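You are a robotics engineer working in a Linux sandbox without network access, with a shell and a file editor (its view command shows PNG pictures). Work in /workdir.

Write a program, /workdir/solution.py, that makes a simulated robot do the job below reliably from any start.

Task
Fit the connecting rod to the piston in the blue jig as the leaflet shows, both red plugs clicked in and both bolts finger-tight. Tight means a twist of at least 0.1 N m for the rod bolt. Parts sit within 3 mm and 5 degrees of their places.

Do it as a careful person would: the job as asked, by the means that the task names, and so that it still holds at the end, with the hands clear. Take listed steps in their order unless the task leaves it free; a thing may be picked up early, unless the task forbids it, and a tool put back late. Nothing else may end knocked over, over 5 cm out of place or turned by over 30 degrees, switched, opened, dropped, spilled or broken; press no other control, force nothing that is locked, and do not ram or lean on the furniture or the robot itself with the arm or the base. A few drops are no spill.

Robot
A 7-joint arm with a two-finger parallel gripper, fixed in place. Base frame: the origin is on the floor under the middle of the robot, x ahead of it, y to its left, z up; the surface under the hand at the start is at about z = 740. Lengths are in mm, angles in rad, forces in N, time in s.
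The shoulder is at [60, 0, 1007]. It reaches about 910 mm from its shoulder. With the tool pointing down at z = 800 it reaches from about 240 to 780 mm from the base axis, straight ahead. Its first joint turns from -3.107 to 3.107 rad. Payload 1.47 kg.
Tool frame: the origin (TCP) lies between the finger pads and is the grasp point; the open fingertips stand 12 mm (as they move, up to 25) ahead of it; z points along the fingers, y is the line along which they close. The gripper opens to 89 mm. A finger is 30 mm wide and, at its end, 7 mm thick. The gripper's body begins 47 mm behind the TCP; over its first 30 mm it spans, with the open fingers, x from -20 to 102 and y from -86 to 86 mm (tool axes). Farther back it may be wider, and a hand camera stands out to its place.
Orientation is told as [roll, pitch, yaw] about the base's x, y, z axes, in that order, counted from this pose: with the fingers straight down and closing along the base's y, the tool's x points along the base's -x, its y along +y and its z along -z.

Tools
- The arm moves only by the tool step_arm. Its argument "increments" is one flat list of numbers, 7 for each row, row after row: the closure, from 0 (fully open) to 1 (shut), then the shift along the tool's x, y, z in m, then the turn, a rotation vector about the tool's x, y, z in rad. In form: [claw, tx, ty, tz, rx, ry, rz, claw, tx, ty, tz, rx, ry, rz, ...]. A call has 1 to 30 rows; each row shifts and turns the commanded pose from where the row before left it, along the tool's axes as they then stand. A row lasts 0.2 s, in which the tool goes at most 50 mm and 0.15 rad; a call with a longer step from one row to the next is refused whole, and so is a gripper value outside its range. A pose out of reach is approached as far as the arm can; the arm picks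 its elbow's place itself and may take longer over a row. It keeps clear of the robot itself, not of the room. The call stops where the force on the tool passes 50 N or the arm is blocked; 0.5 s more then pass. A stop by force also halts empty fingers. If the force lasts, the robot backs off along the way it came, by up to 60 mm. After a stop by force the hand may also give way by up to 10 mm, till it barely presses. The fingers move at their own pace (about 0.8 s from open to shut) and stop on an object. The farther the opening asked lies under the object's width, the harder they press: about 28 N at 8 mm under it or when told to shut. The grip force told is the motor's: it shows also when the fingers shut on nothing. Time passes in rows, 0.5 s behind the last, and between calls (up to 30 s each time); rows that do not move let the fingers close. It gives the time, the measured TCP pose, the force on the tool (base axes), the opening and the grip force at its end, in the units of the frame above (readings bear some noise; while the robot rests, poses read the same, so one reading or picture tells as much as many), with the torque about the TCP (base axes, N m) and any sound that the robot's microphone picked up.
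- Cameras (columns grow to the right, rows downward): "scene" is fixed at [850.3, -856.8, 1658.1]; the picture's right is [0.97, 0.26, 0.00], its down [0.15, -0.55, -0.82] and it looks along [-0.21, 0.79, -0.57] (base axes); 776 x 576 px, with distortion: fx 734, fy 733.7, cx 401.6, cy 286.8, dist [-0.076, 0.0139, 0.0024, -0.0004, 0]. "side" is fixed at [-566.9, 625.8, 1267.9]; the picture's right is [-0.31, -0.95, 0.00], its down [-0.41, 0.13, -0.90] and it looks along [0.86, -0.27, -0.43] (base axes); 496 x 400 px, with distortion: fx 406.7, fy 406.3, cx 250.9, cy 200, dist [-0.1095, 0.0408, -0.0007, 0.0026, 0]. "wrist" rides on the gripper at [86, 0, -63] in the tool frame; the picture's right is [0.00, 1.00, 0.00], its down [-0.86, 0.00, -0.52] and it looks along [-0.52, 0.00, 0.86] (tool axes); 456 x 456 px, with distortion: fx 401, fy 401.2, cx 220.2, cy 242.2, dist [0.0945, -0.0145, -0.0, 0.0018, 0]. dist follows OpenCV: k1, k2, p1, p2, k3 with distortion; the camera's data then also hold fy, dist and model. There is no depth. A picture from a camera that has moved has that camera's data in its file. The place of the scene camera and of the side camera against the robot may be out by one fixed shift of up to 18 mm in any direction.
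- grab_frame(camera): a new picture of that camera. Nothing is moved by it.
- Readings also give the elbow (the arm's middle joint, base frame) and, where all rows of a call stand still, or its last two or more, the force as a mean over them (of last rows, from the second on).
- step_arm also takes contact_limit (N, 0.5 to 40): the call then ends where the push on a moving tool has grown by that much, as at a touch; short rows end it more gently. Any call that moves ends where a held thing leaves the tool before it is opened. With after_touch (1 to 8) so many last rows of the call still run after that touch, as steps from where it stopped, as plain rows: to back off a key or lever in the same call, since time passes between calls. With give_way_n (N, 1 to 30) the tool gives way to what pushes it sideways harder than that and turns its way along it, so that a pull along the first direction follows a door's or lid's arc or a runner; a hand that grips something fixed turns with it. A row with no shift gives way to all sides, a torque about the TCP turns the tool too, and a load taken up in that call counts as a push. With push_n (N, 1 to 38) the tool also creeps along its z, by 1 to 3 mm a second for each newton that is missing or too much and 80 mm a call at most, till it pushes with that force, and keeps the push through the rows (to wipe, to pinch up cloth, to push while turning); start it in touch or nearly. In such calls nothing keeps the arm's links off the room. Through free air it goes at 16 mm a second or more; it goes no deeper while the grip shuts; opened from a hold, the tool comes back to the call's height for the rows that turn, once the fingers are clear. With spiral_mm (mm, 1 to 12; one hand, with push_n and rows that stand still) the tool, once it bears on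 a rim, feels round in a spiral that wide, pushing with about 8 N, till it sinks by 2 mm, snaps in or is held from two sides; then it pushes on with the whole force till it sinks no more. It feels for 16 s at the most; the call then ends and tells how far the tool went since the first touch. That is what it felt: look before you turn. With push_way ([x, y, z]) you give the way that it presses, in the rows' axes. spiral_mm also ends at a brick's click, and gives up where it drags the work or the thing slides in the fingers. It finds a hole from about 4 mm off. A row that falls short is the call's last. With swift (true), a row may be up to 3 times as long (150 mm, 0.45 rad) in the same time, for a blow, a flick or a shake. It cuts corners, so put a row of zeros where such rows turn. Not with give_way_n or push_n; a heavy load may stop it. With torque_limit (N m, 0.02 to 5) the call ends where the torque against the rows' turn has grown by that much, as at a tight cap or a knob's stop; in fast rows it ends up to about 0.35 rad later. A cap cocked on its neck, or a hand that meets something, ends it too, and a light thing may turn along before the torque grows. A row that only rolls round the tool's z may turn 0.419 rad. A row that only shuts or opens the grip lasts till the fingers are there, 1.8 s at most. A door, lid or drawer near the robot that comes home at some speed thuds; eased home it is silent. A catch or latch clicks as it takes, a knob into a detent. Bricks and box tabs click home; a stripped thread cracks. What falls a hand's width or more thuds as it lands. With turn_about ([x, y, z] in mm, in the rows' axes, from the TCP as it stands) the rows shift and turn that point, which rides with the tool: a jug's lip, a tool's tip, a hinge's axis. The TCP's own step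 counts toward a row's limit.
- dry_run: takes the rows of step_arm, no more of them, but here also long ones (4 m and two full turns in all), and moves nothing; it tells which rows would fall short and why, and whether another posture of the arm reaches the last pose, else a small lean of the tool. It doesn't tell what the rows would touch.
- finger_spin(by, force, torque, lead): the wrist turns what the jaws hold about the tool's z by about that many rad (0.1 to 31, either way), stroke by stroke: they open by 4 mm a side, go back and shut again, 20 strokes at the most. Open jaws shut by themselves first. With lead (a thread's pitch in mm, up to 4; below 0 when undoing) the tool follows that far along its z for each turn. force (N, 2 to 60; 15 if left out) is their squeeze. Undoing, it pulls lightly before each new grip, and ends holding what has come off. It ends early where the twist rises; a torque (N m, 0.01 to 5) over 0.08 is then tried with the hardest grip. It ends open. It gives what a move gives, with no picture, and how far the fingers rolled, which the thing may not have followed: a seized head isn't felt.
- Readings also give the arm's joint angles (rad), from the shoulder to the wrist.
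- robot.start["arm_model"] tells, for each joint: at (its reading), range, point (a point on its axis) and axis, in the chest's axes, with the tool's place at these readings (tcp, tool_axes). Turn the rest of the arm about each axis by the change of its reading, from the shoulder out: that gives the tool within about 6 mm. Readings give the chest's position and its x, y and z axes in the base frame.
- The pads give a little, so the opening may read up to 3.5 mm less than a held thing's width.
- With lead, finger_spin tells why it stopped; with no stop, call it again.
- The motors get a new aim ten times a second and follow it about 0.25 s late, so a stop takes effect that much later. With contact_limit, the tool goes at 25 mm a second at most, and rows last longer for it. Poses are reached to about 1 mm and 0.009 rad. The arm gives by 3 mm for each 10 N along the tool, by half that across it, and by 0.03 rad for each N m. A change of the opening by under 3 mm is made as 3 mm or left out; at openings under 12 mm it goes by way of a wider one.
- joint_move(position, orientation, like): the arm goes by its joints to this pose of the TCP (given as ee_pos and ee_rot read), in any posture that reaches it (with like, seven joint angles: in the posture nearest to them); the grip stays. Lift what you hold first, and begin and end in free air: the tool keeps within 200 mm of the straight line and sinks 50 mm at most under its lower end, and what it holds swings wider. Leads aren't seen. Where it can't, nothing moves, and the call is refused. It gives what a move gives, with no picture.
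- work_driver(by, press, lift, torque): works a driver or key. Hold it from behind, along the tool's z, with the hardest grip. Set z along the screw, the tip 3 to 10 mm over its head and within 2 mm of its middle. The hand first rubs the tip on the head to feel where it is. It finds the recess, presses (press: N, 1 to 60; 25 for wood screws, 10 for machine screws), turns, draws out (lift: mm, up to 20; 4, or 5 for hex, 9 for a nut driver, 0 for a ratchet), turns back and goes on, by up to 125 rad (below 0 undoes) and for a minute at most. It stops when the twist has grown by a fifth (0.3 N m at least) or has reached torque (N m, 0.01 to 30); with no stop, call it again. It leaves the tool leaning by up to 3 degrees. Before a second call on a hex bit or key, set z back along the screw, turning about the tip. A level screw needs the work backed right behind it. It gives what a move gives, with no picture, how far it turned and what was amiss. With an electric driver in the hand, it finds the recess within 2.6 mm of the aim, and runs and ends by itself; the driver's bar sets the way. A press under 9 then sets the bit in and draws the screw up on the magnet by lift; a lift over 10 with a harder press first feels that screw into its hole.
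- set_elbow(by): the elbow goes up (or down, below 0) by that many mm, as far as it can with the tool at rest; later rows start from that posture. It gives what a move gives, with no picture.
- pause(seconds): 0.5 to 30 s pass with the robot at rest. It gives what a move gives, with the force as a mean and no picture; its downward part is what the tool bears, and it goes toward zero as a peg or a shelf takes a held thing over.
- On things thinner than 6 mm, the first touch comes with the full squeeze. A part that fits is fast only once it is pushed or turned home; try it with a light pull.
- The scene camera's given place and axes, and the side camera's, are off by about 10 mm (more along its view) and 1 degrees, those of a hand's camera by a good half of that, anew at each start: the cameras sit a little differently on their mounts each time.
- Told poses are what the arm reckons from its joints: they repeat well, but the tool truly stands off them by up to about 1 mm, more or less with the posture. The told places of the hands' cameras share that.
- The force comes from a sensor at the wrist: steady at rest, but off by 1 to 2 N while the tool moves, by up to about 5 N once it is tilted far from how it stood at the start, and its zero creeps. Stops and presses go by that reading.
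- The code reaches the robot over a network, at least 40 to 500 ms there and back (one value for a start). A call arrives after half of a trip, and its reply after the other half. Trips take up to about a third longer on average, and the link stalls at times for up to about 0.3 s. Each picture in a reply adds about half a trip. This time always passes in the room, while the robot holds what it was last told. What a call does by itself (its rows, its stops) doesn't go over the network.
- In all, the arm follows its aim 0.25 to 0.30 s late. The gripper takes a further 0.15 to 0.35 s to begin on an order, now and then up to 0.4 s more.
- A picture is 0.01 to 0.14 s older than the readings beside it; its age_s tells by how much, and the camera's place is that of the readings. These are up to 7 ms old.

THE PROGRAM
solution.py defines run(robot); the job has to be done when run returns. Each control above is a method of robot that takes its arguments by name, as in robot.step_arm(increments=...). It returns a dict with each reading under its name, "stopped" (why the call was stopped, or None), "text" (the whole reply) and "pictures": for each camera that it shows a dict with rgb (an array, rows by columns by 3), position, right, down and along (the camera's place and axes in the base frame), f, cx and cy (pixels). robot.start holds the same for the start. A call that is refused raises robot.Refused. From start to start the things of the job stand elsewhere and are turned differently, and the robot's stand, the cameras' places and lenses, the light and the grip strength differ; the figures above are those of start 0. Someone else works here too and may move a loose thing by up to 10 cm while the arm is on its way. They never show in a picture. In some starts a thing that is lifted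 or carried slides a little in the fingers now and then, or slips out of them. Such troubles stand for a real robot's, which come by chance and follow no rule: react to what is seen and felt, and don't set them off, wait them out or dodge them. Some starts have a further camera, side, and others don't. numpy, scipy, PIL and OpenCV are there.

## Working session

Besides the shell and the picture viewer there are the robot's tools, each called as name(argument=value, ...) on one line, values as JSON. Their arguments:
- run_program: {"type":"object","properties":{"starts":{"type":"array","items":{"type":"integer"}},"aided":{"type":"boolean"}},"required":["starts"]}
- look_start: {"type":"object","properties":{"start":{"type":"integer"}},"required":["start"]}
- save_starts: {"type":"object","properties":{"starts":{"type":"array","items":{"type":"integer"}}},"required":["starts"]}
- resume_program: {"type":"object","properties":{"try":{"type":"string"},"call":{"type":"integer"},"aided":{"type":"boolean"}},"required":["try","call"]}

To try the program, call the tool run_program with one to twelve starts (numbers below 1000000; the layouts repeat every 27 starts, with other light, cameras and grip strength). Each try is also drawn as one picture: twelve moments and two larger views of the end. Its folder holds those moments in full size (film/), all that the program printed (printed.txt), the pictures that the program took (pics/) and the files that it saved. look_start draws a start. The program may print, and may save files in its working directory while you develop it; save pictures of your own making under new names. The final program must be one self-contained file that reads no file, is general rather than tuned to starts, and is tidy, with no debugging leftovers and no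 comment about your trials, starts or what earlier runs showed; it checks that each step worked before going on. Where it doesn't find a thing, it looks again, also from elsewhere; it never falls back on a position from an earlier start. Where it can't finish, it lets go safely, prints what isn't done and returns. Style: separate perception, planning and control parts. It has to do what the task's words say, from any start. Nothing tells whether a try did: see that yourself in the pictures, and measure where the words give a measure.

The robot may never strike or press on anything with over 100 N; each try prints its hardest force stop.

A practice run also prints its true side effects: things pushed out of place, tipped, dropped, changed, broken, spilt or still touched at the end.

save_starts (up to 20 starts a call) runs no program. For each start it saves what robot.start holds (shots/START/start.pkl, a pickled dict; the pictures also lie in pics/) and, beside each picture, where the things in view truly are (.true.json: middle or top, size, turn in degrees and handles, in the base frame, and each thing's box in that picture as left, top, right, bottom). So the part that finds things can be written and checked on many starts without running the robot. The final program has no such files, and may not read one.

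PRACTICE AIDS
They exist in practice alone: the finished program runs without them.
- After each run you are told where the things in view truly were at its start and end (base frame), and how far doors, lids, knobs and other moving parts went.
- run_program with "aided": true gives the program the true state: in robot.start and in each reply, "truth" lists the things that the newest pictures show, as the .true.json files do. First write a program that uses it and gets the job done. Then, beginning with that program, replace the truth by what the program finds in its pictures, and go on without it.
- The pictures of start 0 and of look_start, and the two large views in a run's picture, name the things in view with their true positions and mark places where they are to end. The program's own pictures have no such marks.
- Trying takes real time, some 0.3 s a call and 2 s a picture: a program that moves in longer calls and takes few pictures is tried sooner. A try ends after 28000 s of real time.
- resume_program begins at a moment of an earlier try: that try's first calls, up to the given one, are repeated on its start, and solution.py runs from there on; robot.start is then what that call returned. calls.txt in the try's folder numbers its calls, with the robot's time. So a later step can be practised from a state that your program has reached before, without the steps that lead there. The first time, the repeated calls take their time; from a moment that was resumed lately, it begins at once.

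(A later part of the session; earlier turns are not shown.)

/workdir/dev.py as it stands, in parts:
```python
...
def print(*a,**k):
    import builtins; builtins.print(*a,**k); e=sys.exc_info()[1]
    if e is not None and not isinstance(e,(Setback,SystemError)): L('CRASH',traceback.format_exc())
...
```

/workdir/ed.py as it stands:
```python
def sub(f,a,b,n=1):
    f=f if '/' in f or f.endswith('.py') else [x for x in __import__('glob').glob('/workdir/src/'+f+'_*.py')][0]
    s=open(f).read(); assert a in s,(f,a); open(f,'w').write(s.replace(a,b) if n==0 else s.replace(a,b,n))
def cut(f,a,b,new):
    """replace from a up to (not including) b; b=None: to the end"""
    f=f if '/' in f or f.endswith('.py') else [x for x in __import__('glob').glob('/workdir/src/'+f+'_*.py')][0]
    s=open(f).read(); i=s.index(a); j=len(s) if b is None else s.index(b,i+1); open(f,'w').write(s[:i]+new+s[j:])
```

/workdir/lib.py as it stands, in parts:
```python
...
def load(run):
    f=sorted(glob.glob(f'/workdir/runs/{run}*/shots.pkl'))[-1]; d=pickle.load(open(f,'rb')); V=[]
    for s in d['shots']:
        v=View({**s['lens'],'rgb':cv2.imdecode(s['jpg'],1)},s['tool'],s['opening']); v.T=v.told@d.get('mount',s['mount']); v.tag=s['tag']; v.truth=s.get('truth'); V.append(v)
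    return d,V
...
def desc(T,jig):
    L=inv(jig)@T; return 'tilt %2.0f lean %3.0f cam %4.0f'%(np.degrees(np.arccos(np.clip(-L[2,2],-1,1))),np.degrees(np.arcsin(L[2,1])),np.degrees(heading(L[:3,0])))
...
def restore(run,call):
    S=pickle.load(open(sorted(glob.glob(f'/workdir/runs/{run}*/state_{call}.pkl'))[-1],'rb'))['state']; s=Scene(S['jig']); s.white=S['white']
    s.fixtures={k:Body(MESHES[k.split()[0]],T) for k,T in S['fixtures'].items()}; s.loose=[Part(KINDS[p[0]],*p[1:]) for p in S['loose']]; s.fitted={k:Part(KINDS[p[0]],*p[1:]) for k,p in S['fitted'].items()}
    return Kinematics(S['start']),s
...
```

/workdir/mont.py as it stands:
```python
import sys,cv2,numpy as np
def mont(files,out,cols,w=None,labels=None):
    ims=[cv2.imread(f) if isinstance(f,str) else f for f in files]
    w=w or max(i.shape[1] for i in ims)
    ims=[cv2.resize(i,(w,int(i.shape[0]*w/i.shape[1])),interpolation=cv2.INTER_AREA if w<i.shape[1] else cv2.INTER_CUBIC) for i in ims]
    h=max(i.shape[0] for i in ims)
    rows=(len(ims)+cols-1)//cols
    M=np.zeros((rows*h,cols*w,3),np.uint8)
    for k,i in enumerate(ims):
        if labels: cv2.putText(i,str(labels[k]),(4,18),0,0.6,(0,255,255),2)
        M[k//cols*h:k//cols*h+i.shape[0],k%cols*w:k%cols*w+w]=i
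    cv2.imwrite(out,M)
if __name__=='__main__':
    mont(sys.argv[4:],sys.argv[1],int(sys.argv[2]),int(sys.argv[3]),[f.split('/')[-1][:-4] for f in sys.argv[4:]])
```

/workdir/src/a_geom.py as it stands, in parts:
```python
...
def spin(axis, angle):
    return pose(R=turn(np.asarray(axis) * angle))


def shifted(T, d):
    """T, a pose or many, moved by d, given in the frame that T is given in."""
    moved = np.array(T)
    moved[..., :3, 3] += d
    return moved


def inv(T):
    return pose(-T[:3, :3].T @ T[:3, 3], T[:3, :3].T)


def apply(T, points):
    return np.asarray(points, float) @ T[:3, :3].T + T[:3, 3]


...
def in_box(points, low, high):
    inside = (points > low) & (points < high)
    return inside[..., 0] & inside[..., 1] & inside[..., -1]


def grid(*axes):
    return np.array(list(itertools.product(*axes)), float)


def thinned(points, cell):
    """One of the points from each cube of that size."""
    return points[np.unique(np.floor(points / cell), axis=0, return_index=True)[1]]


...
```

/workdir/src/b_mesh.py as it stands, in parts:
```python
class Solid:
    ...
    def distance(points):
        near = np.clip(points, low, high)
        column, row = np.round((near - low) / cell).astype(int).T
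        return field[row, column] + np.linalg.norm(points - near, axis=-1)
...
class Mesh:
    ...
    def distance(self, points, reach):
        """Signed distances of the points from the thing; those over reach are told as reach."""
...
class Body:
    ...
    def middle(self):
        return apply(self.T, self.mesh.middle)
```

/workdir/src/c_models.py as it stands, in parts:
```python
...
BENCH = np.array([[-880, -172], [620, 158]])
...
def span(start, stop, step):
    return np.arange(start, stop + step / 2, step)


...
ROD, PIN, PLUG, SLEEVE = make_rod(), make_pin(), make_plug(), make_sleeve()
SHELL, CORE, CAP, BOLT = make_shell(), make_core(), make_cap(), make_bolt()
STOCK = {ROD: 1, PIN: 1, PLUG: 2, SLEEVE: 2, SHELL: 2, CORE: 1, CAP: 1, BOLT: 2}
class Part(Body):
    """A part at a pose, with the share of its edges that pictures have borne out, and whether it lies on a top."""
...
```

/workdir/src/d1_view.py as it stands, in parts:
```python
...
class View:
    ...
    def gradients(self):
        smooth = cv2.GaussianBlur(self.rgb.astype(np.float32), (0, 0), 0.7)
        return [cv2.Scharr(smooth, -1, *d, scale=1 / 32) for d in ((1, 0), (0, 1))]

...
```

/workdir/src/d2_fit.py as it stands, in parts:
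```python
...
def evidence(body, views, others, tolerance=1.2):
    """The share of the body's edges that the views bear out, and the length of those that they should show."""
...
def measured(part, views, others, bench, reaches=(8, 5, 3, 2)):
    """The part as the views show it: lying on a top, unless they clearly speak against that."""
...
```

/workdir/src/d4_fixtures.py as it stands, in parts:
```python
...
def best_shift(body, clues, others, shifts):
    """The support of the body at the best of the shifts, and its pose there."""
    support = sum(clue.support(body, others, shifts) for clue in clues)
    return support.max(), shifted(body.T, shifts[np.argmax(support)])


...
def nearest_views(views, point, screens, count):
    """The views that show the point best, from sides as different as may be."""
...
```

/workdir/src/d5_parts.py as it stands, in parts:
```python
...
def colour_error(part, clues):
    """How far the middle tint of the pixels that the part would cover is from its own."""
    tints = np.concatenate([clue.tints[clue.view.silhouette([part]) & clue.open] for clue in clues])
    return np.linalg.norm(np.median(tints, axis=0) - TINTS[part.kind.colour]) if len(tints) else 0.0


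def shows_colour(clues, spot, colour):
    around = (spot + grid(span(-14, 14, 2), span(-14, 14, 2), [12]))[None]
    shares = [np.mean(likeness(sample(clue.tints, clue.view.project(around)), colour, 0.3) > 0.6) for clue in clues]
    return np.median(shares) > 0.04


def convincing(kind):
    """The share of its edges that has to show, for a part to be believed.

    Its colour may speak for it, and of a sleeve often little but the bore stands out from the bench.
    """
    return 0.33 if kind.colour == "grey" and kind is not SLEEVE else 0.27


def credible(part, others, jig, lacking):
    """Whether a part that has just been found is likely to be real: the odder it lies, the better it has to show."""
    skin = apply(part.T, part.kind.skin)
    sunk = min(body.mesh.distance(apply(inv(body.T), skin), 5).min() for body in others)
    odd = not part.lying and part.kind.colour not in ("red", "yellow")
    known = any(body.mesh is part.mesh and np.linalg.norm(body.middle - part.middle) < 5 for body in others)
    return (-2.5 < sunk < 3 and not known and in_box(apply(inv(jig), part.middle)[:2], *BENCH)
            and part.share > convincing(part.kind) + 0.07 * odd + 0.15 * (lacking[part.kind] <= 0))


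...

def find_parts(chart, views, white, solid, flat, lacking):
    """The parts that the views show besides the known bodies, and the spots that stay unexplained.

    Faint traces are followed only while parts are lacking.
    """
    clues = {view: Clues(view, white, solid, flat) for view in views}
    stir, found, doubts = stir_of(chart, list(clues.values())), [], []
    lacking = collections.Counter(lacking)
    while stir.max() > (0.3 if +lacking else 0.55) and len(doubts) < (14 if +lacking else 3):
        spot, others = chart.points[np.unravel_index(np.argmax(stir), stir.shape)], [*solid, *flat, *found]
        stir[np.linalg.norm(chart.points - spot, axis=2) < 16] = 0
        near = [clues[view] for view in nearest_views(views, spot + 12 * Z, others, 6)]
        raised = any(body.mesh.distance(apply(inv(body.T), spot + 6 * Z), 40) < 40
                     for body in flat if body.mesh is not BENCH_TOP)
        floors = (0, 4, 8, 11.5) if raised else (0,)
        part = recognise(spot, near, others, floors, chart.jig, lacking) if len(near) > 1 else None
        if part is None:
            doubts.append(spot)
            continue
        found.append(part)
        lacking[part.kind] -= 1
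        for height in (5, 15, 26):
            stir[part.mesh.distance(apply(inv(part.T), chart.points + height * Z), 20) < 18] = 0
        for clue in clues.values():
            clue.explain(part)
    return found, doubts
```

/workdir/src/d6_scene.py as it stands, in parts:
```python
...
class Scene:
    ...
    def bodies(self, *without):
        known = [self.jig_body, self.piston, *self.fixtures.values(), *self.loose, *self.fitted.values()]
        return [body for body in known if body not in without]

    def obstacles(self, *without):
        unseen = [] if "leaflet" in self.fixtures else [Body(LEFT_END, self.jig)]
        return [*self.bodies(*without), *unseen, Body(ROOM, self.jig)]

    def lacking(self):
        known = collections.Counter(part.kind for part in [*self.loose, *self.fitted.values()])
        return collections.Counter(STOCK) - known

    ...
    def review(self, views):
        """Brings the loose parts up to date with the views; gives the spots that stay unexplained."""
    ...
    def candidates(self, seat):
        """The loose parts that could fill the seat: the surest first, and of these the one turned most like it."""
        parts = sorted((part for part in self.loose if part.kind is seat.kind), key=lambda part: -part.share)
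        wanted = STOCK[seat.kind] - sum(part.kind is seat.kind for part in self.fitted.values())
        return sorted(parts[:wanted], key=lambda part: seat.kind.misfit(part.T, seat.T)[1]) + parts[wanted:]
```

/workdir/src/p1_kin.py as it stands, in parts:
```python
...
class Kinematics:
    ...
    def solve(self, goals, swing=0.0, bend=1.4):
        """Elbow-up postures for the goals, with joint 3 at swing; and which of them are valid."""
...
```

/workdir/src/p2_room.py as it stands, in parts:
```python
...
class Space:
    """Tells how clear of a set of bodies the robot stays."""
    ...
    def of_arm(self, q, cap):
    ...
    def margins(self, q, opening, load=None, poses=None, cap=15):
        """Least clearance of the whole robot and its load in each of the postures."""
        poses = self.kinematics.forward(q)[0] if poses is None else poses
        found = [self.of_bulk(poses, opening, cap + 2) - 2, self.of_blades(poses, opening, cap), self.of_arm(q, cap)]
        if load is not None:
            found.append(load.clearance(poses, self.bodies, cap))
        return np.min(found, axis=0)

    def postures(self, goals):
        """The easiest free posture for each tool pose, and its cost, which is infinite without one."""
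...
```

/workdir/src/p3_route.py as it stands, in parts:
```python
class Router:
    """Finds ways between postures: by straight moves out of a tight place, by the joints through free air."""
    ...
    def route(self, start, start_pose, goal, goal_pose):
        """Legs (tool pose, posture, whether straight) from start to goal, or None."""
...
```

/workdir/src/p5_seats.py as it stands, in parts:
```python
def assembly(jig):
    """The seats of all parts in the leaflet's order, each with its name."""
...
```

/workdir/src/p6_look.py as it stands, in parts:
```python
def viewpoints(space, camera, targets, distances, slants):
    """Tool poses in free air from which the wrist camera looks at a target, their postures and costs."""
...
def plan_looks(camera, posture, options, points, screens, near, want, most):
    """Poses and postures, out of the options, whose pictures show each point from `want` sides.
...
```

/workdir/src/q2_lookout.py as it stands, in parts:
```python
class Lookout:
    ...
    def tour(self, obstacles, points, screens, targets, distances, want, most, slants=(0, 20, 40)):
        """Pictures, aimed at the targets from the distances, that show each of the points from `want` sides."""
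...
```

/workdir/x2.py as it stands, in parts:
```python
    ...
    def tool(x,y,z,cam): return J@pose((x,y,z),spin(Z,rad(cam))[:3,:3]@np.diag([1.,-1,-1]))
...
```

View /workdir/v/a.png

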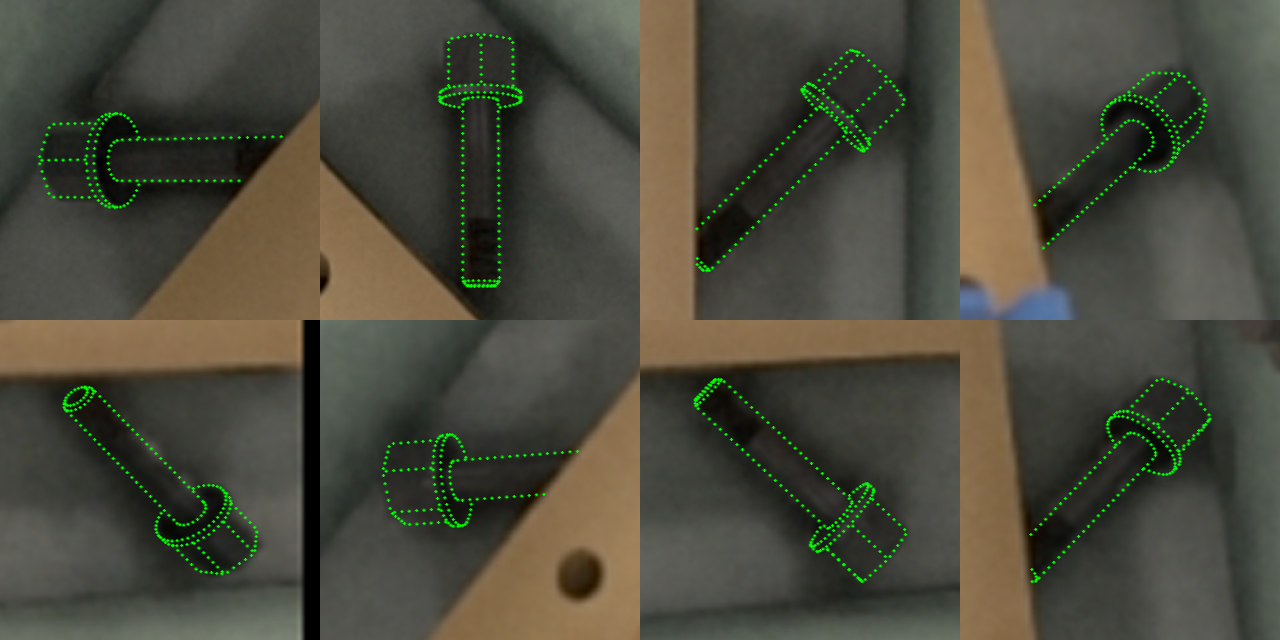

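```bash
cd /workdir && export OMP_NUM_THREADS=1 OPENBLAS_NUM_THREADS=1 && cat > t73.py <<'E'
from lib import *
def grads(v,ref,mx):
    smooth=cv2.GaussianBlur(v.rgb.astype(np.float32),(0,0),0.7)
    gain=np.clip(ref/(cv2.GaussianBlur(smooth.max(2),(0,0),4)+8),1,mx)[...,None] if ref else 1
    return [cv2.Scharr(smooth,-1,*d,scale=1/32)*gain for d in ((1,0),(0,1))]
CFG=[(0,1),(100,2.5),(140,2.5),(140,3.5)]
for run in sys.argv[1:]:
    d,V=load(run); f=sorted(glob.glob(f'runs/{run}*/state_*.pkl'),key=lambda f:int(f.split('_')[-1][:-4]))[0]; kin,s=restore(run,int(f.split('_')[-1][:-4])); V=V[:25]; J=s.jig
    if run=='069_start147': s.loose.append(Part(BOLT,pickle.load(open('v/bolt147.pkl','rb'))))
    rng=np.random.default_rng(0); out=[]
    ghosts=[]
    for _ in range(14):
        k=(BOLT,SLEEVE)[_%2]; T=spin(Z,rng.uniform(0,6.3))@k.rests[_%4==1]; spot=apply(J,[rng.uniform(-330,450),rng.choice([140,rng.uniform(-150,140)]),0])
        g=Part(k,shifted(T,spot))
        if min(b.mesh.distance(apply(inv(b.T),g.middle[None]),30)[0] for b in s.bodies())>14: ghosts.append(g)
    for c in CFG:
        for v in V: v.__dict__['gradients']=grads(v,*c)
        real=[(evidence(p,nearest_views(V,p.middle,s.bodies(p),6),s.bodies(p))[0],p.kind.name) for p in s.loose if p.kind in(BOLT,SLEEVE,PIN,CAP)]
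        gs=[measured(g,nv,s.bodies(),J[2,3],(6,4,2)).share for g in ghosts for nv in [nearest_views(V,g.middle,s.bodies(),6)] if len(nv)>1]
        out.append('%.2f %-6s %.2f | g %.2f %.2f'%(*min(real),np.median([r[0] for r in real]),max(gs),np.median(gs)))
    print(run,'lum %3d'%np.median([np.median(v.rgb.max(2)) for v in V]),' || '.join(out),flush=True)
E
R=($(ls runs | grep -E "^0(58|59|60|61|69)_")); n=${#R[@]}; (python t73.py ${R[@]:0:10} > v/o1.txt 2>&1 &  python t73.py ${R[@]:10} > v/o2.txt 2>&1; wait); cat v/o1.txt v/o2.txt
```

```text
058_start64 lum 144 0.39 sleeve 0.49 | g 0.10 0.03 || 0.41 sleeve 0.51 | g 0.10 0.03 || 0.45 sleeve 0.52 | g 0.11 0.05 || 0.45 sleeve 0.52 | g 0.11 0.05
058_start78 lum  88 0.37 bolt   0.44 | g 0.05 0.04 || 0.48 sleeve 0.49 | g 0.06 0.04 || 0.50 bolt   0.52 | g 0.07 0.06 || 0.52 sleeve 0.53 | g 0.07 0.06
058_start79 lum 143 0.39 sleeve 0.42 | g 0.12 0.04 || 0.40 sleeve 0.44 | g 0.14 0.04 || 0.42 pin    0.46 | g 0.15 0.05 || 0.42 pin    0.46 | g 0.15 0.05
058_start80 lum 132 0.38 bolt   0.54 | g 0.12 0.06 || 0.46 bolt   0.54 | g 0.12 0.06 || 0.48 bolt   0.55 | g 0.13 0.06 || 0.50 bolt   0.55 | g 0.13 0.07
059_start107 lum 135 0.45 bolt   0.52 | g 0.10 0.04 || 0.48 bolt   0.52 | g 0.10 0.05 || 0.51 bolt   0.54 | g 0.12 0.05 || 0.51 bolt   0.54 | g 0.12 0.05
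059_start108 lum 148 0.41 bolt   0.54 | g 0.08 0.06 || 0.46 bolt   0.54 | g 0.09 0.06 || 0.49 bolt   0.55 | g 0.09 0.06 || 0.49 bolt   0.55 | g 0.09 0.06
059_start109 lum 125 0.37 bolt   0.50 | g 0.17 0.05 || 0.44 bolt   0.52 | g 0.18 0.05 || 0.46 pin    0.54 | g 0.20 0.06 || 0.46 pin    0.54 | g 0.20 0.06
059_start110 lum 106 0.41 sleeve 0.47 | g 0.14 0.03 || 0.41 sleeve 0.49 | g 0.16 0.03 || 0.45 sleeve 0.51 | g 0.15 0.04 || 0.45 sleeve 0.51 | g 0.15 0.04
060_start111 lum 156 0.40 pin    0.57 | g 0.10 0.06 || 0.40 pin    0.57 | g 0.10 0.07 || 0.40 pin    0.58 | g 0.11 0.07 || 0.40 pin    0.58 | g 0.11 0.07
060_start112 lum 141 0.46 sleeve 0.55 | g 0.10 0.05 || 0.46 sleeve 0.55 | g 0.11 0.05 || 0.47 sleeve 0.57 | g 0.12 0.05 || 0.47 sleeve 0.57 | g 0.12 0.05
060_start114 lum 108 0.44 bolt   0.49 | g 0.15 0.04 || 0.45 sleeve 0.51 | g 0.15 0.03 || 0.46 sleeve 0.53 | g 0.15 0.05 || 0.46 sleeve 0.54 | g 0.15 0.05
Traceback (most recent call last):
  File "/workdir/t73.py", line 8, in <module>
    d,V=load(run); f=sorted(glob.glob(f'runs/{run}*/state_*.pkl'),key=lambda f:int(f.split('_')[-1][:-4]))[0]; kin,s=restore(run,int(f.split('_')[-1][:-4])); V=V[:25]; J=s.jig
        ~~~~^^^^^
  File "/workdir/lib.py", line 28, in load
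    f=sorted(glob.glob(f'/workdir/runs/{run}*/shots.pkl'))[-1]; d=pickle.load(open(f,'rb')); V=[]
      ~~~~~~~~~~~~~~~~~~~~~~~~~~~~~~~~~~~~~~~~~~~~~~~~~~~~^^^^
IndexError: list index out of range
```

```bash
cd /workdir && export OMP_NUM_THREADS=1 OPENBLAS_NUM_THREADS=1 && (python t73.py 060_start119 061_start113 061_start115 061_start116 061_start117 > v/o1.txt 2>&1 &  python t73.py 069_start144 069_start145 069_start146 069_start147 > v/o2.txt 2>&1; wait); cat v/o1.txt v/o2.txt; grep -n "gradients" src/*.py; grep -v "^      confirm\|jig seen" runs/069_start144/log.txt | grep -n -B14 -A6 "59 N" | cut -c1-220
```

```text
060_start119 lum 120 0.35 sleeve 0.45 | g 0.07 0.04 || 0.36 sleeve 0.46 | g 0.07 0.04 || 0.40 sleeve 0.48 | g 0.08 0.04 || 0.40 sleeve 0.48 | g 0.08 0.04
061_start113 lum 126 0.45 sleeve 0.48 | g 0.13 0.04 || 0.44 sleeve 0.51 | g 0.13 0.04 || 0.48 sleeve 0.54 | g 0.16 0.04 || 0.48 sleeve 0.54 | g 0.16 0.04
061_start115 lum 139 0.35 sleeve 0.42 | g 0.13 0.05 || 0.35 sleeve 0.44 | g 0.10 0.05 || 0.36 sleeve 0.47 | g 0.12 0.06 || 0.36 sleeve 0.47 | g 0.12 0.06
061_start116 lum 109 0.49 pin    0.52 | g 0.14 0.05 || 0.50 pin    0.54 | g 0.16 0.06 || 0.52 pin    0.58 | g 0.17 0.07 || 0.52 pin    0.58 | g 0.17 0.07
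061_start117 lum 141 0.41 bolt   0.52 | g 0.08 0.04 || 0.47 bolt   0.52 | g 0.09 0.04 || 0.50 sleeve 0.52 | g 0.09 0.04 || 0.50 sleeve 0.53 | g 0.09 0.04
069_start144 lum 128 0.38 bolt   0.48 | g 0.08 0.05 || 0.45 bolt   0.48 | g 0.08 0.05 || 0.48 bolt   0.49 | g 0.09 0.06 || 0.48 pin    0.49 | g 0.09 0.06
069_start145 lum 113 0.42 sleeve 0.48 | g 0.14 0.03 || 0.46 sleeve 0.52 | g 0.15 0.03 || 0.50 pin    0.55 | g 0.11 0.04 || 0.50 pin    0.56 | g 0.11 0.04
069_start146 lum 110 0.42 sleeve 0.45 | g 0.08 0.03 || 0.43 sleeve 0.48 | g 0.08 0.04 || 0.47 sleeve 0.51 | g 0.09 0.05 || 0.47 sleeve 0.51 | g 0.09 0.05
069_start147 lum 114 0.19 bolt   0.50 | g 0.07 0.04 || 0.30 bolt   0.51 | g 0.07 0.04 || 0.30 bolt   0.52 | g 0.07 0.04 || 0.34 bolt   0.52 | g 0.07 0.04
src/d1_view.py:36:    def gradients(self):
src/d1_view.py:140:        gx, gy = (sample(g, uv) for g in self.view.gradients)
src/d4_fixtures.py:14:        gx, gy = view.gradients
71-  touch 8 [ 60.  -21.6  66.5] F[ 1.   0.4 -0.7] op 15.7 the force on the tool changed by as much as w to go 5.4 [c316 p73]
72-  advanced short -0.6 [ 60.  -21.6  66.5] F[ 1.   0.4 -0.7] op 15.7 the force on the tool changed by as much as w [c316 p73]
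73-  left [ 59.2 -65.9  77.7] F[-0.2  0.2 -0.9] op 23.4  [c320 p73]
74-== left plug 0.0 [c320 p73] clock 754 real 1347 cpu 579
75-  confirm True plug [-205.2  -29.7   27.7] z[ 1. -0. -0.] 0.47 by 1.2 mm 0.5 deg [c330 p75]
76-  plan ('[-226.2  -29.7   49.7] tilt 0 lean -0 cam -0', 'w 15.5 op 28', '') 6s
77-  picked op 15.7 refit 0.4 mm 0.0 deg [c341 p77]
78-  carried [-60.2 -19.3  72. ] tilt 60 lean -60 cam 0 gap 0 op 23.5 [c349 p77]
79-  pads 0.49 [-0.2 -0.1] 0.0 deg  p78
80-  true_up 0.9 0.003 -> 0.9 0.003
81-  *** heard: snap [c354 p78]
82-  advanced short -0.3 [-59.7 -20.6  73.2] F[-7.6  2.3 -1.9] op 15.7  [c354 p78]
83-  left [-55.2 -59.5  94.9] F[-0.4  0.8 -0.7] op 23.4  [c358 p78]
84-== rear sleeve 0.0 [c358 p78] clock 833 real 1412 cpu 587
85:  !!! the arm was stopped on its way (the force on the tool passed its limit at 59 N (the readings are from after the stop)) [c359 p78]
86-  confirm True sleeve [-95.3 -26.1   8.1] lying 0.59 by 0.4 mm 0.0 deg [c365 p79]
87-  plan ('[-95.2 -26.1  34. ] tilt 0 lean 0 cam -165', 'w 12.0 op 25', '') 3s
88-  picked op 11.9 refit 0.4 mm 0.2 deg [c376 p81]
89-  carried [  0.3  36.6 222.5] tilt 0 lean 0 cam 15 gap 0 op 20.0 [c380 p81]
90-  pads 0.73 [-0.3 -0.3] -0.0 deg  p82
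91-  touch 4 [  0.2  37.  222.8] F[-0.5  0.1  0.1] op 11.9 the force on the tool changed by as much as w to go 3.7 [c384 p82]
```

```bash
cd /workdir && export OMP_NUM_THREADS=1 OPENBLAS_NUM_THREADS=1 && python - <<'E'
from ed import *
sub('d1','''        smooth = cv2.GaussianBlur(self.rgb.astype(np.float32), (0, 0), 0.7)
        return [cv2.Scharr(smooth, -1, *d, scale=1 / 32) for d in ((1, 0), (0, 1))]''','''        """Gradients along the rows and the columns, raised where the picture is dark."""
        smooth = cv2.GaussianBlur(self.rgb.astype(np.float32), (0, 0), 0.7)
        gain = np.clip(140 / (cv2.GaussianBlur(smooth.max(2), (0, 0), 4) + 8), 1, 4)[..., None]
        return [gain * cv2.Scharr(smooth, -1, *d, scale=1 / 32) for d in ((1, 0), (0, 1))]''')
E
grep -E "^ *(35[6-9]|36[0-2])\b" runs/069_start144/calls.txt | cut -c1-330; cat src/p3_route.py; cat src/p1_kin.py | sed -n 1,93p
```

```text
356 829.5 s step_arm
357 833.3 s step_arm
358 835.2 s joint_move
359 840.1 s step_arm
360 842.4 s joint_move
361 844.6 s joint_move
362 846.9 s joint_move
class Router:
    """Finds ways between postures: by straight moves out of a tight place, by the joints through free air."""

    AIR = 11.0
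    EFFORT = np.array([1.0, 1.0, 0.6, 0.8, 0.5, 0.6, 0.25])

    def __init__(self, space, opening, load):
        self.space, self.opening, self.load = space, opening, load
        self.kinematics = space.kinematics

    def exits(self, q, T):
        """Ways into free air of one straight move each. A way is a list of poses with their postures."""
        home = heading(self.kinematics.shoulder - T[:3, 3])
        slanting = [unit(level(home + rad(aside)) + rise * Z)
                    for rise in (1.0, 3.0, 0.2) for aside in (0, 45, -45, 90, -90, 135, -135)]
        found = []
        for way in (Z, -T[:3, 2], *slanting):
            if len(found) >= 6:
                break
            here, posture = T, q
            for length in (40, 100, 180, 270):
                there = shifted(T, way * length)
                here, posture = there, self.space.line(posture, here, there, self.opening, self.load, 2.5)
                if posture is None:
                    break
                if self.space.margins(posture[None], self.opening, self.load)[0] > self.AIR:
                    found.append([(there, posture)])
        return found

    def crooked_exits(self, q, T):
        """Ways into free air of several straight moves, found by growing a tree of short moves at random."""
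        poses, postures, parents = T[None], q[None], np.array([0])
        room = self.space.margins(postures, self.opening, self.load, poses)
        floor, shares, count = min(room[0] - 0.3, 0.5), np.arange(1, 7) / 6, 80
        for _ in range(45):
            heights = poses[:, 2, 3] - BENCH_HEIGHT
            if np.any((room > self.AIR) & (heights > 290)):
                break
            marks = (poses[:, :3] @ [[0, 90], [0, 0], [0, -90], [1, 1]]).reshape(-1, 6) // 30
            _, cell, crowd = np.unique(marks, axis=0, return_inverse=True, return_counts=True)
            odds = np.exp(room / 6 + np.minimum(heights, 300) / 35) / crowd[cell.ravel()] ** 1.5
            origins = DICE.choice(len(poses), count, p=odds / odds.sum())
            shifts = 36 * unit(DICE.normal(size=(count, 3)) + 0.4 * Z)
            turns = DICE.normal(size=(count, 3)) * DICE.uniform(0, 0.12, (count, 1))
            tried = np.repeat(poses[origins], len(shares), axis=0)
            tried[:, :3, 3] += (shifts[:, None] * shares[:, None]).reshape(-1, 3)
            tried[:, :3, :3] = turn((turns[:, None] * shares[:, None]).reshape(-1, 3)) @ tried[:, :3, :3]
            before = np.repeat(postures[origins], len(shares), axis=0)
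            reached, valid = self.kinematics.refine(tried, before, 10)
            margins = self.space.margins(reached, self.opening, self.load, tried)
            valid &= self.kinematics.within_limits(reached) & (np.abs(reached - before).max(1) < 0.5)
            valid &= margins > np.repeat(np.clip(room[origins] - 0.7, floor, 3), len(shares))
            lengths = np.cumprod(valid.reshape(count, -1), axis=1).sum(1)
            ends = (np.arange(count) * len(shares) + lengths - 1)[lengths > 0]
            grown = (tried[ends], reached[ends], margins[ends], origins[lengths > 0])
            poses, postures, room, parents = map(np.concatenate, zip((poses, postures, room, parents), grown))
        found = []
        for end in [i for i in np.argsort(-poses[:, 2, 3]) if room[i] > self.AIR][:2]:
            chain = [end]
            while chain[0]:
                chain.insert(0, parents[chain[0]])
            way = self._straightened([(poses[i], postures[i]) for i in chain])
            found += [way[:n] for n in range(1, len(way) + 1)
                      if self.space.margins(way[n - 1][1][None], self.opening, self.load)[0] > self.AIR]
        return found

    def _straightened(self, chain):
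        """The chain's links after the first, without those that a straight move can skip."""
        way, at = [], 0
        while at < len(chain) - 1:
            here, q = chain[at]
            at = next((i for i in range(min(at + 8, len(chain) - 1), at + 1, -1)
                       if self.space.line(q, here, chain[i][0], self.opening, self.load, 3) is not None), at + 1)
            way.append(chain[at])
        return way

    def is_free(self, a, b):
        path = np.linspace(a, b, 2 + int(np.sum(np.abs(b - a) * self.EFFORT) / 0.02))
        return all(self.space.margins(q, self.opening, self.load).min() > self.AIR - 1 for q in (path[::9], path))

    def hubs(self, a, b, aside):
        """Drawn-in postures in free air, with the tool down or with the wrist as in a or b."""
        faces = np.linspace(a[0] + 0.7 * a[2], b[0] + 0.7 * b[2], 3)
        found = []
        for (lean, elbow), by in itertools.product(((-0.48, 1.8), (-0.3, 1.95), (-0.1, 1.65)), aside):
            found += [[face + by, lean, 0, elbow, 0, np.pi - lean - elbow, (a[6] + b[6]) / 2] for face in faces]
            found += [[face + by, lean, 0, elbow, *end[4:]] for face, end in zip(faces[::2], (a, b))]
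        found = np.array(found)
        found = found[(self.space.margins(found, self.opening, self.load) > self.AIR) & (np.abs(found[:, 0]) < 2.6)]
        return list(zip(self.kinematics.forward(found)[0], found))

    def route(self, start, start_pose, goal, goal_pose):
        """Legs (tool pose, posture, whether straight) from start to goal, or None."""
        if self.is_free(start, goal):
            return [(goal_pose, goal, False)]
        ends = [(start_pose, start), (goal_pose, goal)]
        outs, ins = self.exits(start, start_pose), self.exits(goal, goal_pose)
        legs = self._search(ends, outs, ins, self.hubs(start, goal, [0]))
        return legs or self._search(ends, outs + self.crooked_exits(start, start_pose),
                                    ins + self.crooked_exits(goal, goal_pose), self.hubs(start, goal, [0, -0.9, 0.9]))

    def _search(self, ends, outs, ins, hubs):
        nodes = [*ends, *(way[-1] for way in outs + ins), *hubs]
        q = np.array([posture for _, posture in nodes])
        cost = np.abs(q[:, None] - q) @ self.EFFORT + 0.4
        for end in (0, 1):
            if self.space.margins(q[end][None], self.opening, self.load)[0] < self.AIR - 1:
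                cost[end] = cost[:, end] = np.inf
        known = {(0, 2 + i): [(*link, True) for link in way] for i, way in enumerate(outs)}
        known.update({(2 + len(outs) + i, 1): [(*link, True) for link in [*way[-2::-1], ends[1]]]
                      for i, way in enumerate(ins)})
        for (i, j), legs in known.items():
            cost[i, j] = np.abs(q[i] - q[j]) @ self.EFFORT + 0.4 * len(legs)
        cost[0, 1] = np.inf
        while True:
            lengths, before = csgraph.dijkstra(cost, indices=0, return_predecessors=True)
            if not np.isfinite(lengths[1]):
                return None
            path = [1]
            while path[0] != 0:
                path.insert(0, before[path[0]])
            for i, j in zip(path, path[1:]):
                if (i, j) not in known and not self.is_free(q[i], q[j]):
                    cost[i, j] = np.inf
                    break
                known.setdefault((i, j), [(*nodes[j], False)])
            else:
                return [leg for edge in zip(path, path[1:]) for leg in known[edge]]


# ======================================================================================
# Planning
# ======================================================================================

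class Kinematics:
    """Forward and inverse kinematics of the arm, for many postures at once."""

    ABOVE_LOW = np.array([0.1, 0.1, 0.1, 0.6, 0.2, 0.2, 0.25])
    BELOW_HIGH = np.array([0.1, 0.1, 0.1, 0.15, 0.2, 0.2, 0.25])

    def __init__(self, start):
        model = start["arm_model"]
        chest = pose(start["chest position"], np.array(start["chest axes"]).T)
        self.zero = np.array(model["at"])
        self.points = apply(chest, model["point"])
        self.axes = unit(np.array(model["axis"]) @ chest[:3, :3].T)
        axes = Rotation.from_matrix(np.array(model["tool_axes"]).T).as_matrix()
        self.tool = chest @ pose(model["tcp"], axes)
        self.low, self.high = np.array(model["range"]).T
        self.shoulder = self.points[1]
        self.cross = np.array([np.cross(np.eye(3), a) for a in self.axes])

    def forward(self, q):
        """Tool poses, and a point and the axis of each joint."""
        q = np.atleast_2d(q) - self.zero
        n = len(q)
        R, t = np.tile(np.eye(3), (n, 1, 1)), np.zeros((n, 3))
        points, axes = np.empty((n, 7, 3)), np.empty((n, 7, 3))
        for i, K in enumerate(self.cross):
            points[:, i], axes[:, i] = R @ self.points[i] + t, R @ self.axes[i]
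            s, c = np.sin(q[:, i, None, None]), np.cos(q[:, i, None, None])
            R = R @ (np.eye(3) + s * K + (1 - c) * (K @ K))
            t = points[:, i] - R @ self.points[i]
        T = np.tile(np.eye(4), (n, 1, 1))
        T[:, :3, :3], T[:, :3, 3] = R @ self.tool[:3, :3], R @ self.tool[:3, 3] + t
        return T, points, axes

    def refine(self, goals, q, rounds=25):
        """Postures near q that reach the goals, joint 3 held; and whether they do."""
        q = np.array(q, float)
        free = [0, 1, 3, 4, 5, 6]
        error = np.zeros((len(q), 6))
        busy = np.arange(len(q))
        for _ in range(rounds):
            T, points, axes = self.forward(q[busy])
            G = goals[busy]
            error[busy, :3] = (G[:, :3, 3] - T[:, :3, 3]) / 300
            error[busy, 3:] = rotvec(G[:, :3, :3] @ T[:, :3, :3].transpose(0, 2, 1))
            J = np.concatenate([np.cross(axes, T[:, None, :3, 3] - points) / 300, axes], 2)[:, free]
            step = np.linalg.solve(J @ J.transpose(0, 2, 1) + 4e-4 * np.eye(6),
                                   J @ error[busy, :, None])[..., 0]
            step /= np.maximum(1, np.abs(step).max(1, keepdims=True) / 0.5)
            q[busy[:, None], free] += step
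            q[:, 3] = np.maximum(q[:, 3], self.low[3] + self.ABOVE_LOW[3] - 0.02)
            busy = busy[np.abs(error[busy]).max(1) > 3e-4]
            if not len(busy):
                break
        return q, np.abs(error).max(1) < 1e-3

    def within_limits(self, q):
        return np.all((q > self.low + self.ABOVE_LOW) & (q < self.high - self.BELOW_HIGH), axis=-1)

    def solve(self, goals, swing=0.0, bend=1.4):
        """Elbow-up postures for the goals, with joint 3 at swing; and which of them are valid."""
        goals = np.asarray(goals).reshape(-1, 4, 4)
        wrist = goals[:, :3, 3] - 250 * goals[:, :3, 2] - self.shoulder
        q = np.tile([0.0, 0.35, swing, 1.35, 0.0, bend, 0.0], (len(goals), 1))
        q[:, 0] = np.arctan2(wrist[:, 1], wrist[:, 0]) - 0.7 * swing
        T = self.forward(q)[0]
        D = T[:, :3, :3].transpose(0, 2, 1) @ goals[:, :3, :3]
        q[:, 6] = np.arctan2(D[:, 1, 0] - D[:, 0, 1], D[:, 0, 0] + D[:, 1, 1])
        q, reached = self.refine(goals, q)
        q[:, [0, 4, 6]] = (q[:, [0, 4, 6]] + np.pi) % (2 * np.pi) - np.pi
        return q, reached & self.within_limits(q)

    def slack(self, goals):
        """By how much the arm could stretch beyond the goals."""
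        return 695 - np.linalg.norm(goals[:, :3, 3] - 247 * goals[:, :3, 2] - self.shoulder, axis=1)

    def in_reach(self, goals):
        return self.slack(goals) > -30

    @staticmethod
    def strain(q):
        """A cost for postures that are near a limit, stretched, folded or at the wrist's dead point."""
        def over(value, limit):
            return np.maximum(value - limit, 0)

        _, _, swing, elbow, roll, bend, twirl = q.T
        return (0.4 * np.abs(swing) + 2 * over(elbow, 2.55) + 2 * over(0.95, elbow) + 0.4 * over(np.abs(roll), 1.2)
                + 3 * over(0.45, np.abs(bend)) + 0.3 * (bend < 0) + 1.5 * over(np.abs(twirl), 2.1))
```

```bash
cd /workdir && export OMP_NUM_THREADS=1 OPENBLAS_NUM_THREADS=1 && head -3 runs/069_start144/calls.txt; ls runs/069_start144/film runs/069_start144/pics | head -20; cat > t74.py <<'E'
from lib import *
d,V=load('069_start144'); S=pickle.load(open('runs/069_start144/state_358.pkl','rb'))['state']; kin,s=restore('069_start144',358); J=s.jig
space=Space(kin,s.obstacles()); aim=S['aim']; q0,c=space.postures(aim[None]); q0=q0[0]; print('q0',q0,c, 'robot at',apply(inv(J),np.zeros(3)))
cam=copy.copy(V[78]); cam.opening=23.4
seat=assembly(J)['rear sleeve']; body=s.candidates(seat)[0]
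points=apply(body.T,thinned(body.mesh.points,body.mesh.radius)); dist=np.array([170,230,310])
opts=viewpoints(space,cam,[body.middle],dist,(20,40))
for sw,b in ((0,1.4),(0,-.7),(.7,1),(-.7,1)):
    q,ok=kin.solve(aim[None],sw,b)
    if not ok[0]: continue
    q=q[0]; tour=plan_looks(cam,q,opts,points,s.bodies(body),200,2,2)
    print('from',q); 
    for T,g in tour: print('  look',apply(inv(J),T[:3,3]).round(),desc(T,J),g)
    R=Router(space,23.,None); legs=R.route(q,aim,tour[0][1],tour[0][0]); print('  legs',[(apply(inv(J),T[:3,3]).round(),st) for T,_,st in legs])
    if not legs[0][2]:
        path=np.linspace(q,legs[0][1],21); print('  margins',space.margins(path,23.,cap=60).round()); print('  arm',space.of_arm(path,80).round())
print('p79 tool',apply(inv(J),V[79].tool[:3,3]).round(),desc(V[79].tool,J))
E
python t74.py
```

```text
1 3.2 s joint_move
2 5.2 s step_arm
3 5.2 s grab_frame
runs/069_start144/film:
00_0s.png
01_53s.png
02_90s.png
03_181s.png
04_309s.png
05_518s.png
06_733s.png
07_1065s.png
08_1245s.png
09_1571s.png
10_1838s.png
11_2174s.png

runs/069_start144/pics:
000_scene.json
000_scene.png
000_side.json
000_side.png
000_wrist.json
q0 [ 1.34  0.4   0.    2.16 -2.21  0.6  -2.11] [0.42] robot at [ 158.38 -635.25 -740.53]
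from [ 1.34  0.4   0.    2.16 -2.21  0.6  -2.11]
  look [-103.  -34.   86.] tilt  9 lean  -0 cam -134 [ 1.33  0.69  0.    1.49 -0.19  0.93 -1.72]
  look [-106.  -38.   85.] tilt 11 lean   0 cam   46 [ 1.35  0.68  0.    1.51 -0.24  0.92  1.48]
  legs [(array([-55., -59., 134.]), True), (array([-65., -43., 700.]), False), (array([-103.,  -34.,   86.]), False)]
from [ 1.56  0.68  0.    2.17  0.93 -0.86  1.31]
  look [-117.  -68.   71.] tilt 36 lean  20 cam  102 [ 1.48  0.59  0.    1.8  -0.95  0.75  1.3 ]
  look [-106.  -38.   85.] tilt 11 lean   0 cam   46 [ 1.35  0.68  0.    1.51 -0.24  0.92  1.48]
  legs [(array([-55., -59., 134.]), True), (array([-117.,  -68.,  111.]), False), (array([-117.,  -68.,   71.]), True)]
from [ 0.68  0.5   0.7   2.2  -2.24  0.82 -2.31]
  look [-103.  -34.   86.] tilt  9 lean  -0 cam -134 [ 1.33  0.69  0.    1.49 -0.19  0.93 -1.72]
  look [-106.  -38.   85.] tilt 11 lean   0 cam   46 [ 1.35  0.68  0.    1.51 -0.24  0.92  1.48]
  legs [(array([-55., -59., 194.]), True), (array([-70., -86., 503.]), False), (array([-103.,  -34.,   86.]), False)]
from [ 1.99  0.52 -0.7   2.1  -2.24  0.37 -1.85]
  look [-117.  -68.   71.] tilt 36 lean  20 cam  102 [ 1.48  0.59  0.    1.8  -0.95  0.75  1.3 ]
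  look [-106.  -38.   85.] tilt 11 lean   0 cam   46 [ 1.35  0.68  0.    1.51 -0.24  0.92  1.48]
  legs [(array([-43., -84., 122.]), True), (array([-117.,  -68.,   71.]), False)]
p79 tool [-106.  -38.   85.] tilt 11 lean   0 cam   46
```

```bash
cd /workdir && grep -H "passed its limit" runs/*/log.txt | cut -c1-200 | sed 's/the force on the tool passed its limit//; s/(the readings.*stop)//' ; ls runs/*/log.txt | wc -l; grep -c joint_move runs/069*/calls.txt
```

```text
runs/034_start3/log.txt:  touch 14 [ 54.7  -7.5 232.7] F[ 0.7 -1.   0.3] op 0.0  at 50  to go 26.5 [c546 p115]
runs/034_start3/log.txt:recover [ 54.7  -7.5 232.7] F[ 0.7 -1.   0.3] op 0.0  at 50  [c546 p115]
runs/057_start25/log.txt:    !!! the arm was stopped on its way ( at 50 N ) [c165 p43]
runs/069_start144/log.txt:  !!! the arm was stopped on its way ( at 59 N ) [c359 p78]
132
runs/069_start144/calls.txt:269
runs/069_start145/calls.txt:246
runs/069_start146/calls.txt:212
runs/069_start147/calls.txt:294
```

```bash
cd /workdir && export OMP_NUM_THREADS=1 OPENBLAS_NUM_THREADS=1 && python - <<'E'
from ed import *
cut('d5','def credible(','def find_parts(','''def possible(part, others, jig):
    """Whether a part could lie as it was found: on the bench, resting on something, and not charted already."""
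    skin = apply(part.T, part.kind.skin)
    sunk = min(body.mesh.distance(apply(inv(body.T), skin), 5).min() for body in others)
    known = any(body.mesh is part.mesh and np.linalg.norm(body.middle - part.middle) < 5 for body in others)
    return -2.5 < sunk < 3 and not known and in_box(apply(inv(jig), part.middle)[:2], *BENCH)


def credit(part, lacking):
    """By how much a part that has just been found shows better than it has to: the odder it is, the more is asked."""
    odd = not part.lying and part.kind.colour not in ("red", "yellow")
    return part.share - convincing(part.kind) - 0.07 * odd - 0.15 * (lacking[part.kind] <= 0)


def recognise(spot, clues, others, floors, jig, lacking):
    """The parts that could explain the clues near the spot, lying on or between the floors."""
    views, guesses = [clue.view for clue in clues], []
    for kind in STOCK:
        if (kind is not ROD or lacking[ROD] > 0) and shows_colour(clues, spot, kind.colour):
            reach, step = (56, 4) if kind is ROD else (min(kind.mesh.radius, 36), 2)
            shifts = grid(span(-reach, reach, step), span(-reach, reach, step), floors)
            shifts = shifts[np.hypot(*shifts[:, :2].T) <= reach]
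            found = [best_shift(Part(kind, shifted(T, spot)), clues[:4], others, shifts) for T in kind.lies]
            guesses += [(support, Part(kind, T)) for support, T in sorted(found, key=lambda guess: -guess[0])[:3]]
    parts = [measured(part, views, others, jig[2, 3], (6, 4, 2, 2))
             for _, part in sorted(guesses, key=lambda guess: -guess[0])[:9]]
    return [part for part in parts if possible(part, others, jig) and colour_error(part, clues) < 0.3]


''')
sub('d5','''    """The parts that the views show besides the known bodies, and the spots that stay unexplained.
''','''    """The parts that the views show besides the known bodies, and the unexplained spots, the likeliest first.
''')
sub('d5','''        part = recognise(spot, near, others, floors, chart.jig, lacking) if len(near) > 1 else None
        if part is None:
            doubts.append(spot)
            continue
''','''        parts = recognise(spot, near, others, floors, chart.jig, lacking) if len(near) > 1 else []
        credible = [part for part in parts if credit(part, lacking) > 0]
        if not credible:
            doubts.append((max([part.share for part in parts if lacking[part.kind] > 0] + [0.17]), spot))
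            continue
        part = max(credible, key=lambda part: (part.share - 0.24) * part.length)
''')
sub('d5','    return found, doubts','    return found, [spot for _, spot in sorted(doubts, key=lambda doubt: -doubt[0])]')
sub('d5','return 0.33 if kind.colour','return 0.31 if kind.colour')
E
cat > t75.py <<'E'
import lib
from lib import *
orig=lib.recognise; REJ=[]
def rec(spot,clues,others,floors,jig,lacking):
    P=orig(spot,clues,others,floors,jig,lacking)
    if P and not any(credit(p,lacking)>0 for p in P):
        p=max(P,key=lambda p:credit(p,lacking)); REJ.append((credit(p,lacking),p.kind.name,p.share,apply(inv(jig),p.middle).round()[:2]))
    return P
lib.recognise=rec
for run in sys.argv[1:]:
    d,V=load(run); f=sorted(glob.glob(f'runs/{run}*/state_*.pkl'),key=lambda f:int(f.split('_')[-1][:-4]))[0]; kin,s=restore(run,int(f.split('_')[-1][:-4])); V=V[:25]; J=s.jig
    old=[p for p in s.loose if p.kind is not ROD]; s.loose=[p for p in s.loose if p.kind is ROD]; REJ.clear(); t=time.time()
    STOCK[BOLT]=3; STOCK[SLEEVE]=3
    doubts=s.review(V)
    new=[p for p in s.loose if p.kind is not ROD]
    same=lambda a,b:a.kind is b.kind and np.linalg.norm(a.middle-b.middle)<4
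    D=lambda p:'%s %s %.2f'%(p.kind.name,apply(inv(J),p.middle).round(),p.share)
    print(run,len(new),'missed',[D(p) for p in old if not any(same(p,n) for n in new)],'extra',[D(p) for p in new if not any(same(p,n) for n in old)],'min',D(min(new,key=lambda p:p.share)),'rej',['%.2f %s %.2f %s'%r for r in sorted(REJ,key=lambda r:-r[0])[:2]],'%.0fs'%(time.time()-t),flush=True)
E
(timeout 570 python t75.py 069_start147 069_start144 069_start145 058_start78 060_start119 > v/o1.txt 2>&1 &  timeout 570 python t75.py 069_start146 059_start109 059_start110 061_start115 061_start116 > v/o2.txt 2>&1; wait); cat v/o1.txt v/o2.txt
```

```text
069_start147 11 missed [] extra ['bolt [-238.  132.    7.] 0.40'] min bolt [-238.  132.    7.] 0.40 rej ['-0.05 sleeve 0.22 [-443.  112.]', '-0.08 sleeve 0.19 [-456.  155.]'] 116s
069_start144 11 missed [] extra [] min plug [-202.  -30.   27.] 0.46 rej ['-0.02 shell 0.25 [188.   1.]', '-0.06 sleeve 0.21 [-233.  114.]'] 97s
069_start145 11 missed [] extra [] min plug [ 264. -106.   27.] 0.44 rej ['-0.01 sleeve 0.26 [285. 155.]', '-0.09 bolt 0.22 [-47. 155.]'] 109s
058_start78 12 missed [] extra ['bolt [-180.  107.    6.] 0.34'] min bolt [-180.  107.    6.] 0.34 rej ['-0.00 sleeve 0.27 [-213.  102.]', '-0.01 bolt 0.30 [-230.  108.]'] 120s
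060_start119 11 missed [] extra [] min sleeve [144. 114.   7.] 0.40 rej ['-0.04 sleeve 0.23 [-488.  153.]', '-0.05 sleeve 0.22 [-486.  153.]'] 85s
069_start146 11 missed [] extra [] min plug [ 269. -114.   27.] 0.42 rej ['-0.01 sleeve 0.26 [-463.  136.]', '-0.03 sleeve 0.24 [461.  42.]'] 117s
059_start109 11 missed [] extra [] min plug [-198.  -36.   27.] 0.45 rej ['-0.00 bolt 0.31 [-163.  109.]', '-0.00 bolt 0.31 [-163.  109.]'] 111s
059_start110 11 missed [] extra [] min plug [-202.   -7.   29.] 0.29 rej ['-0.00 sleeve 0.27 [-478.  153.]', '-0.07 sleeve 0.20 [-472.  150.]'] 116s
061_start115 12 missed [] extra ['sleeve [-251.  116.    6.] 0.31'] min sleeve [-251.  116.    6.] 0.31 rej ['-0.01 sleeve 0.26 [-234.  115.]', '-0.07 bolt 0.24 [-227.  119.]'] 122s
061_start116 11 missed [] extra [] min plug [-209.  -11.   27.] 0.49 rej ['-0.04 bolt 0.27 [-370.  -36.]', '-0.06 sleeve 0.21 [-456.  124.]'] 96s
```

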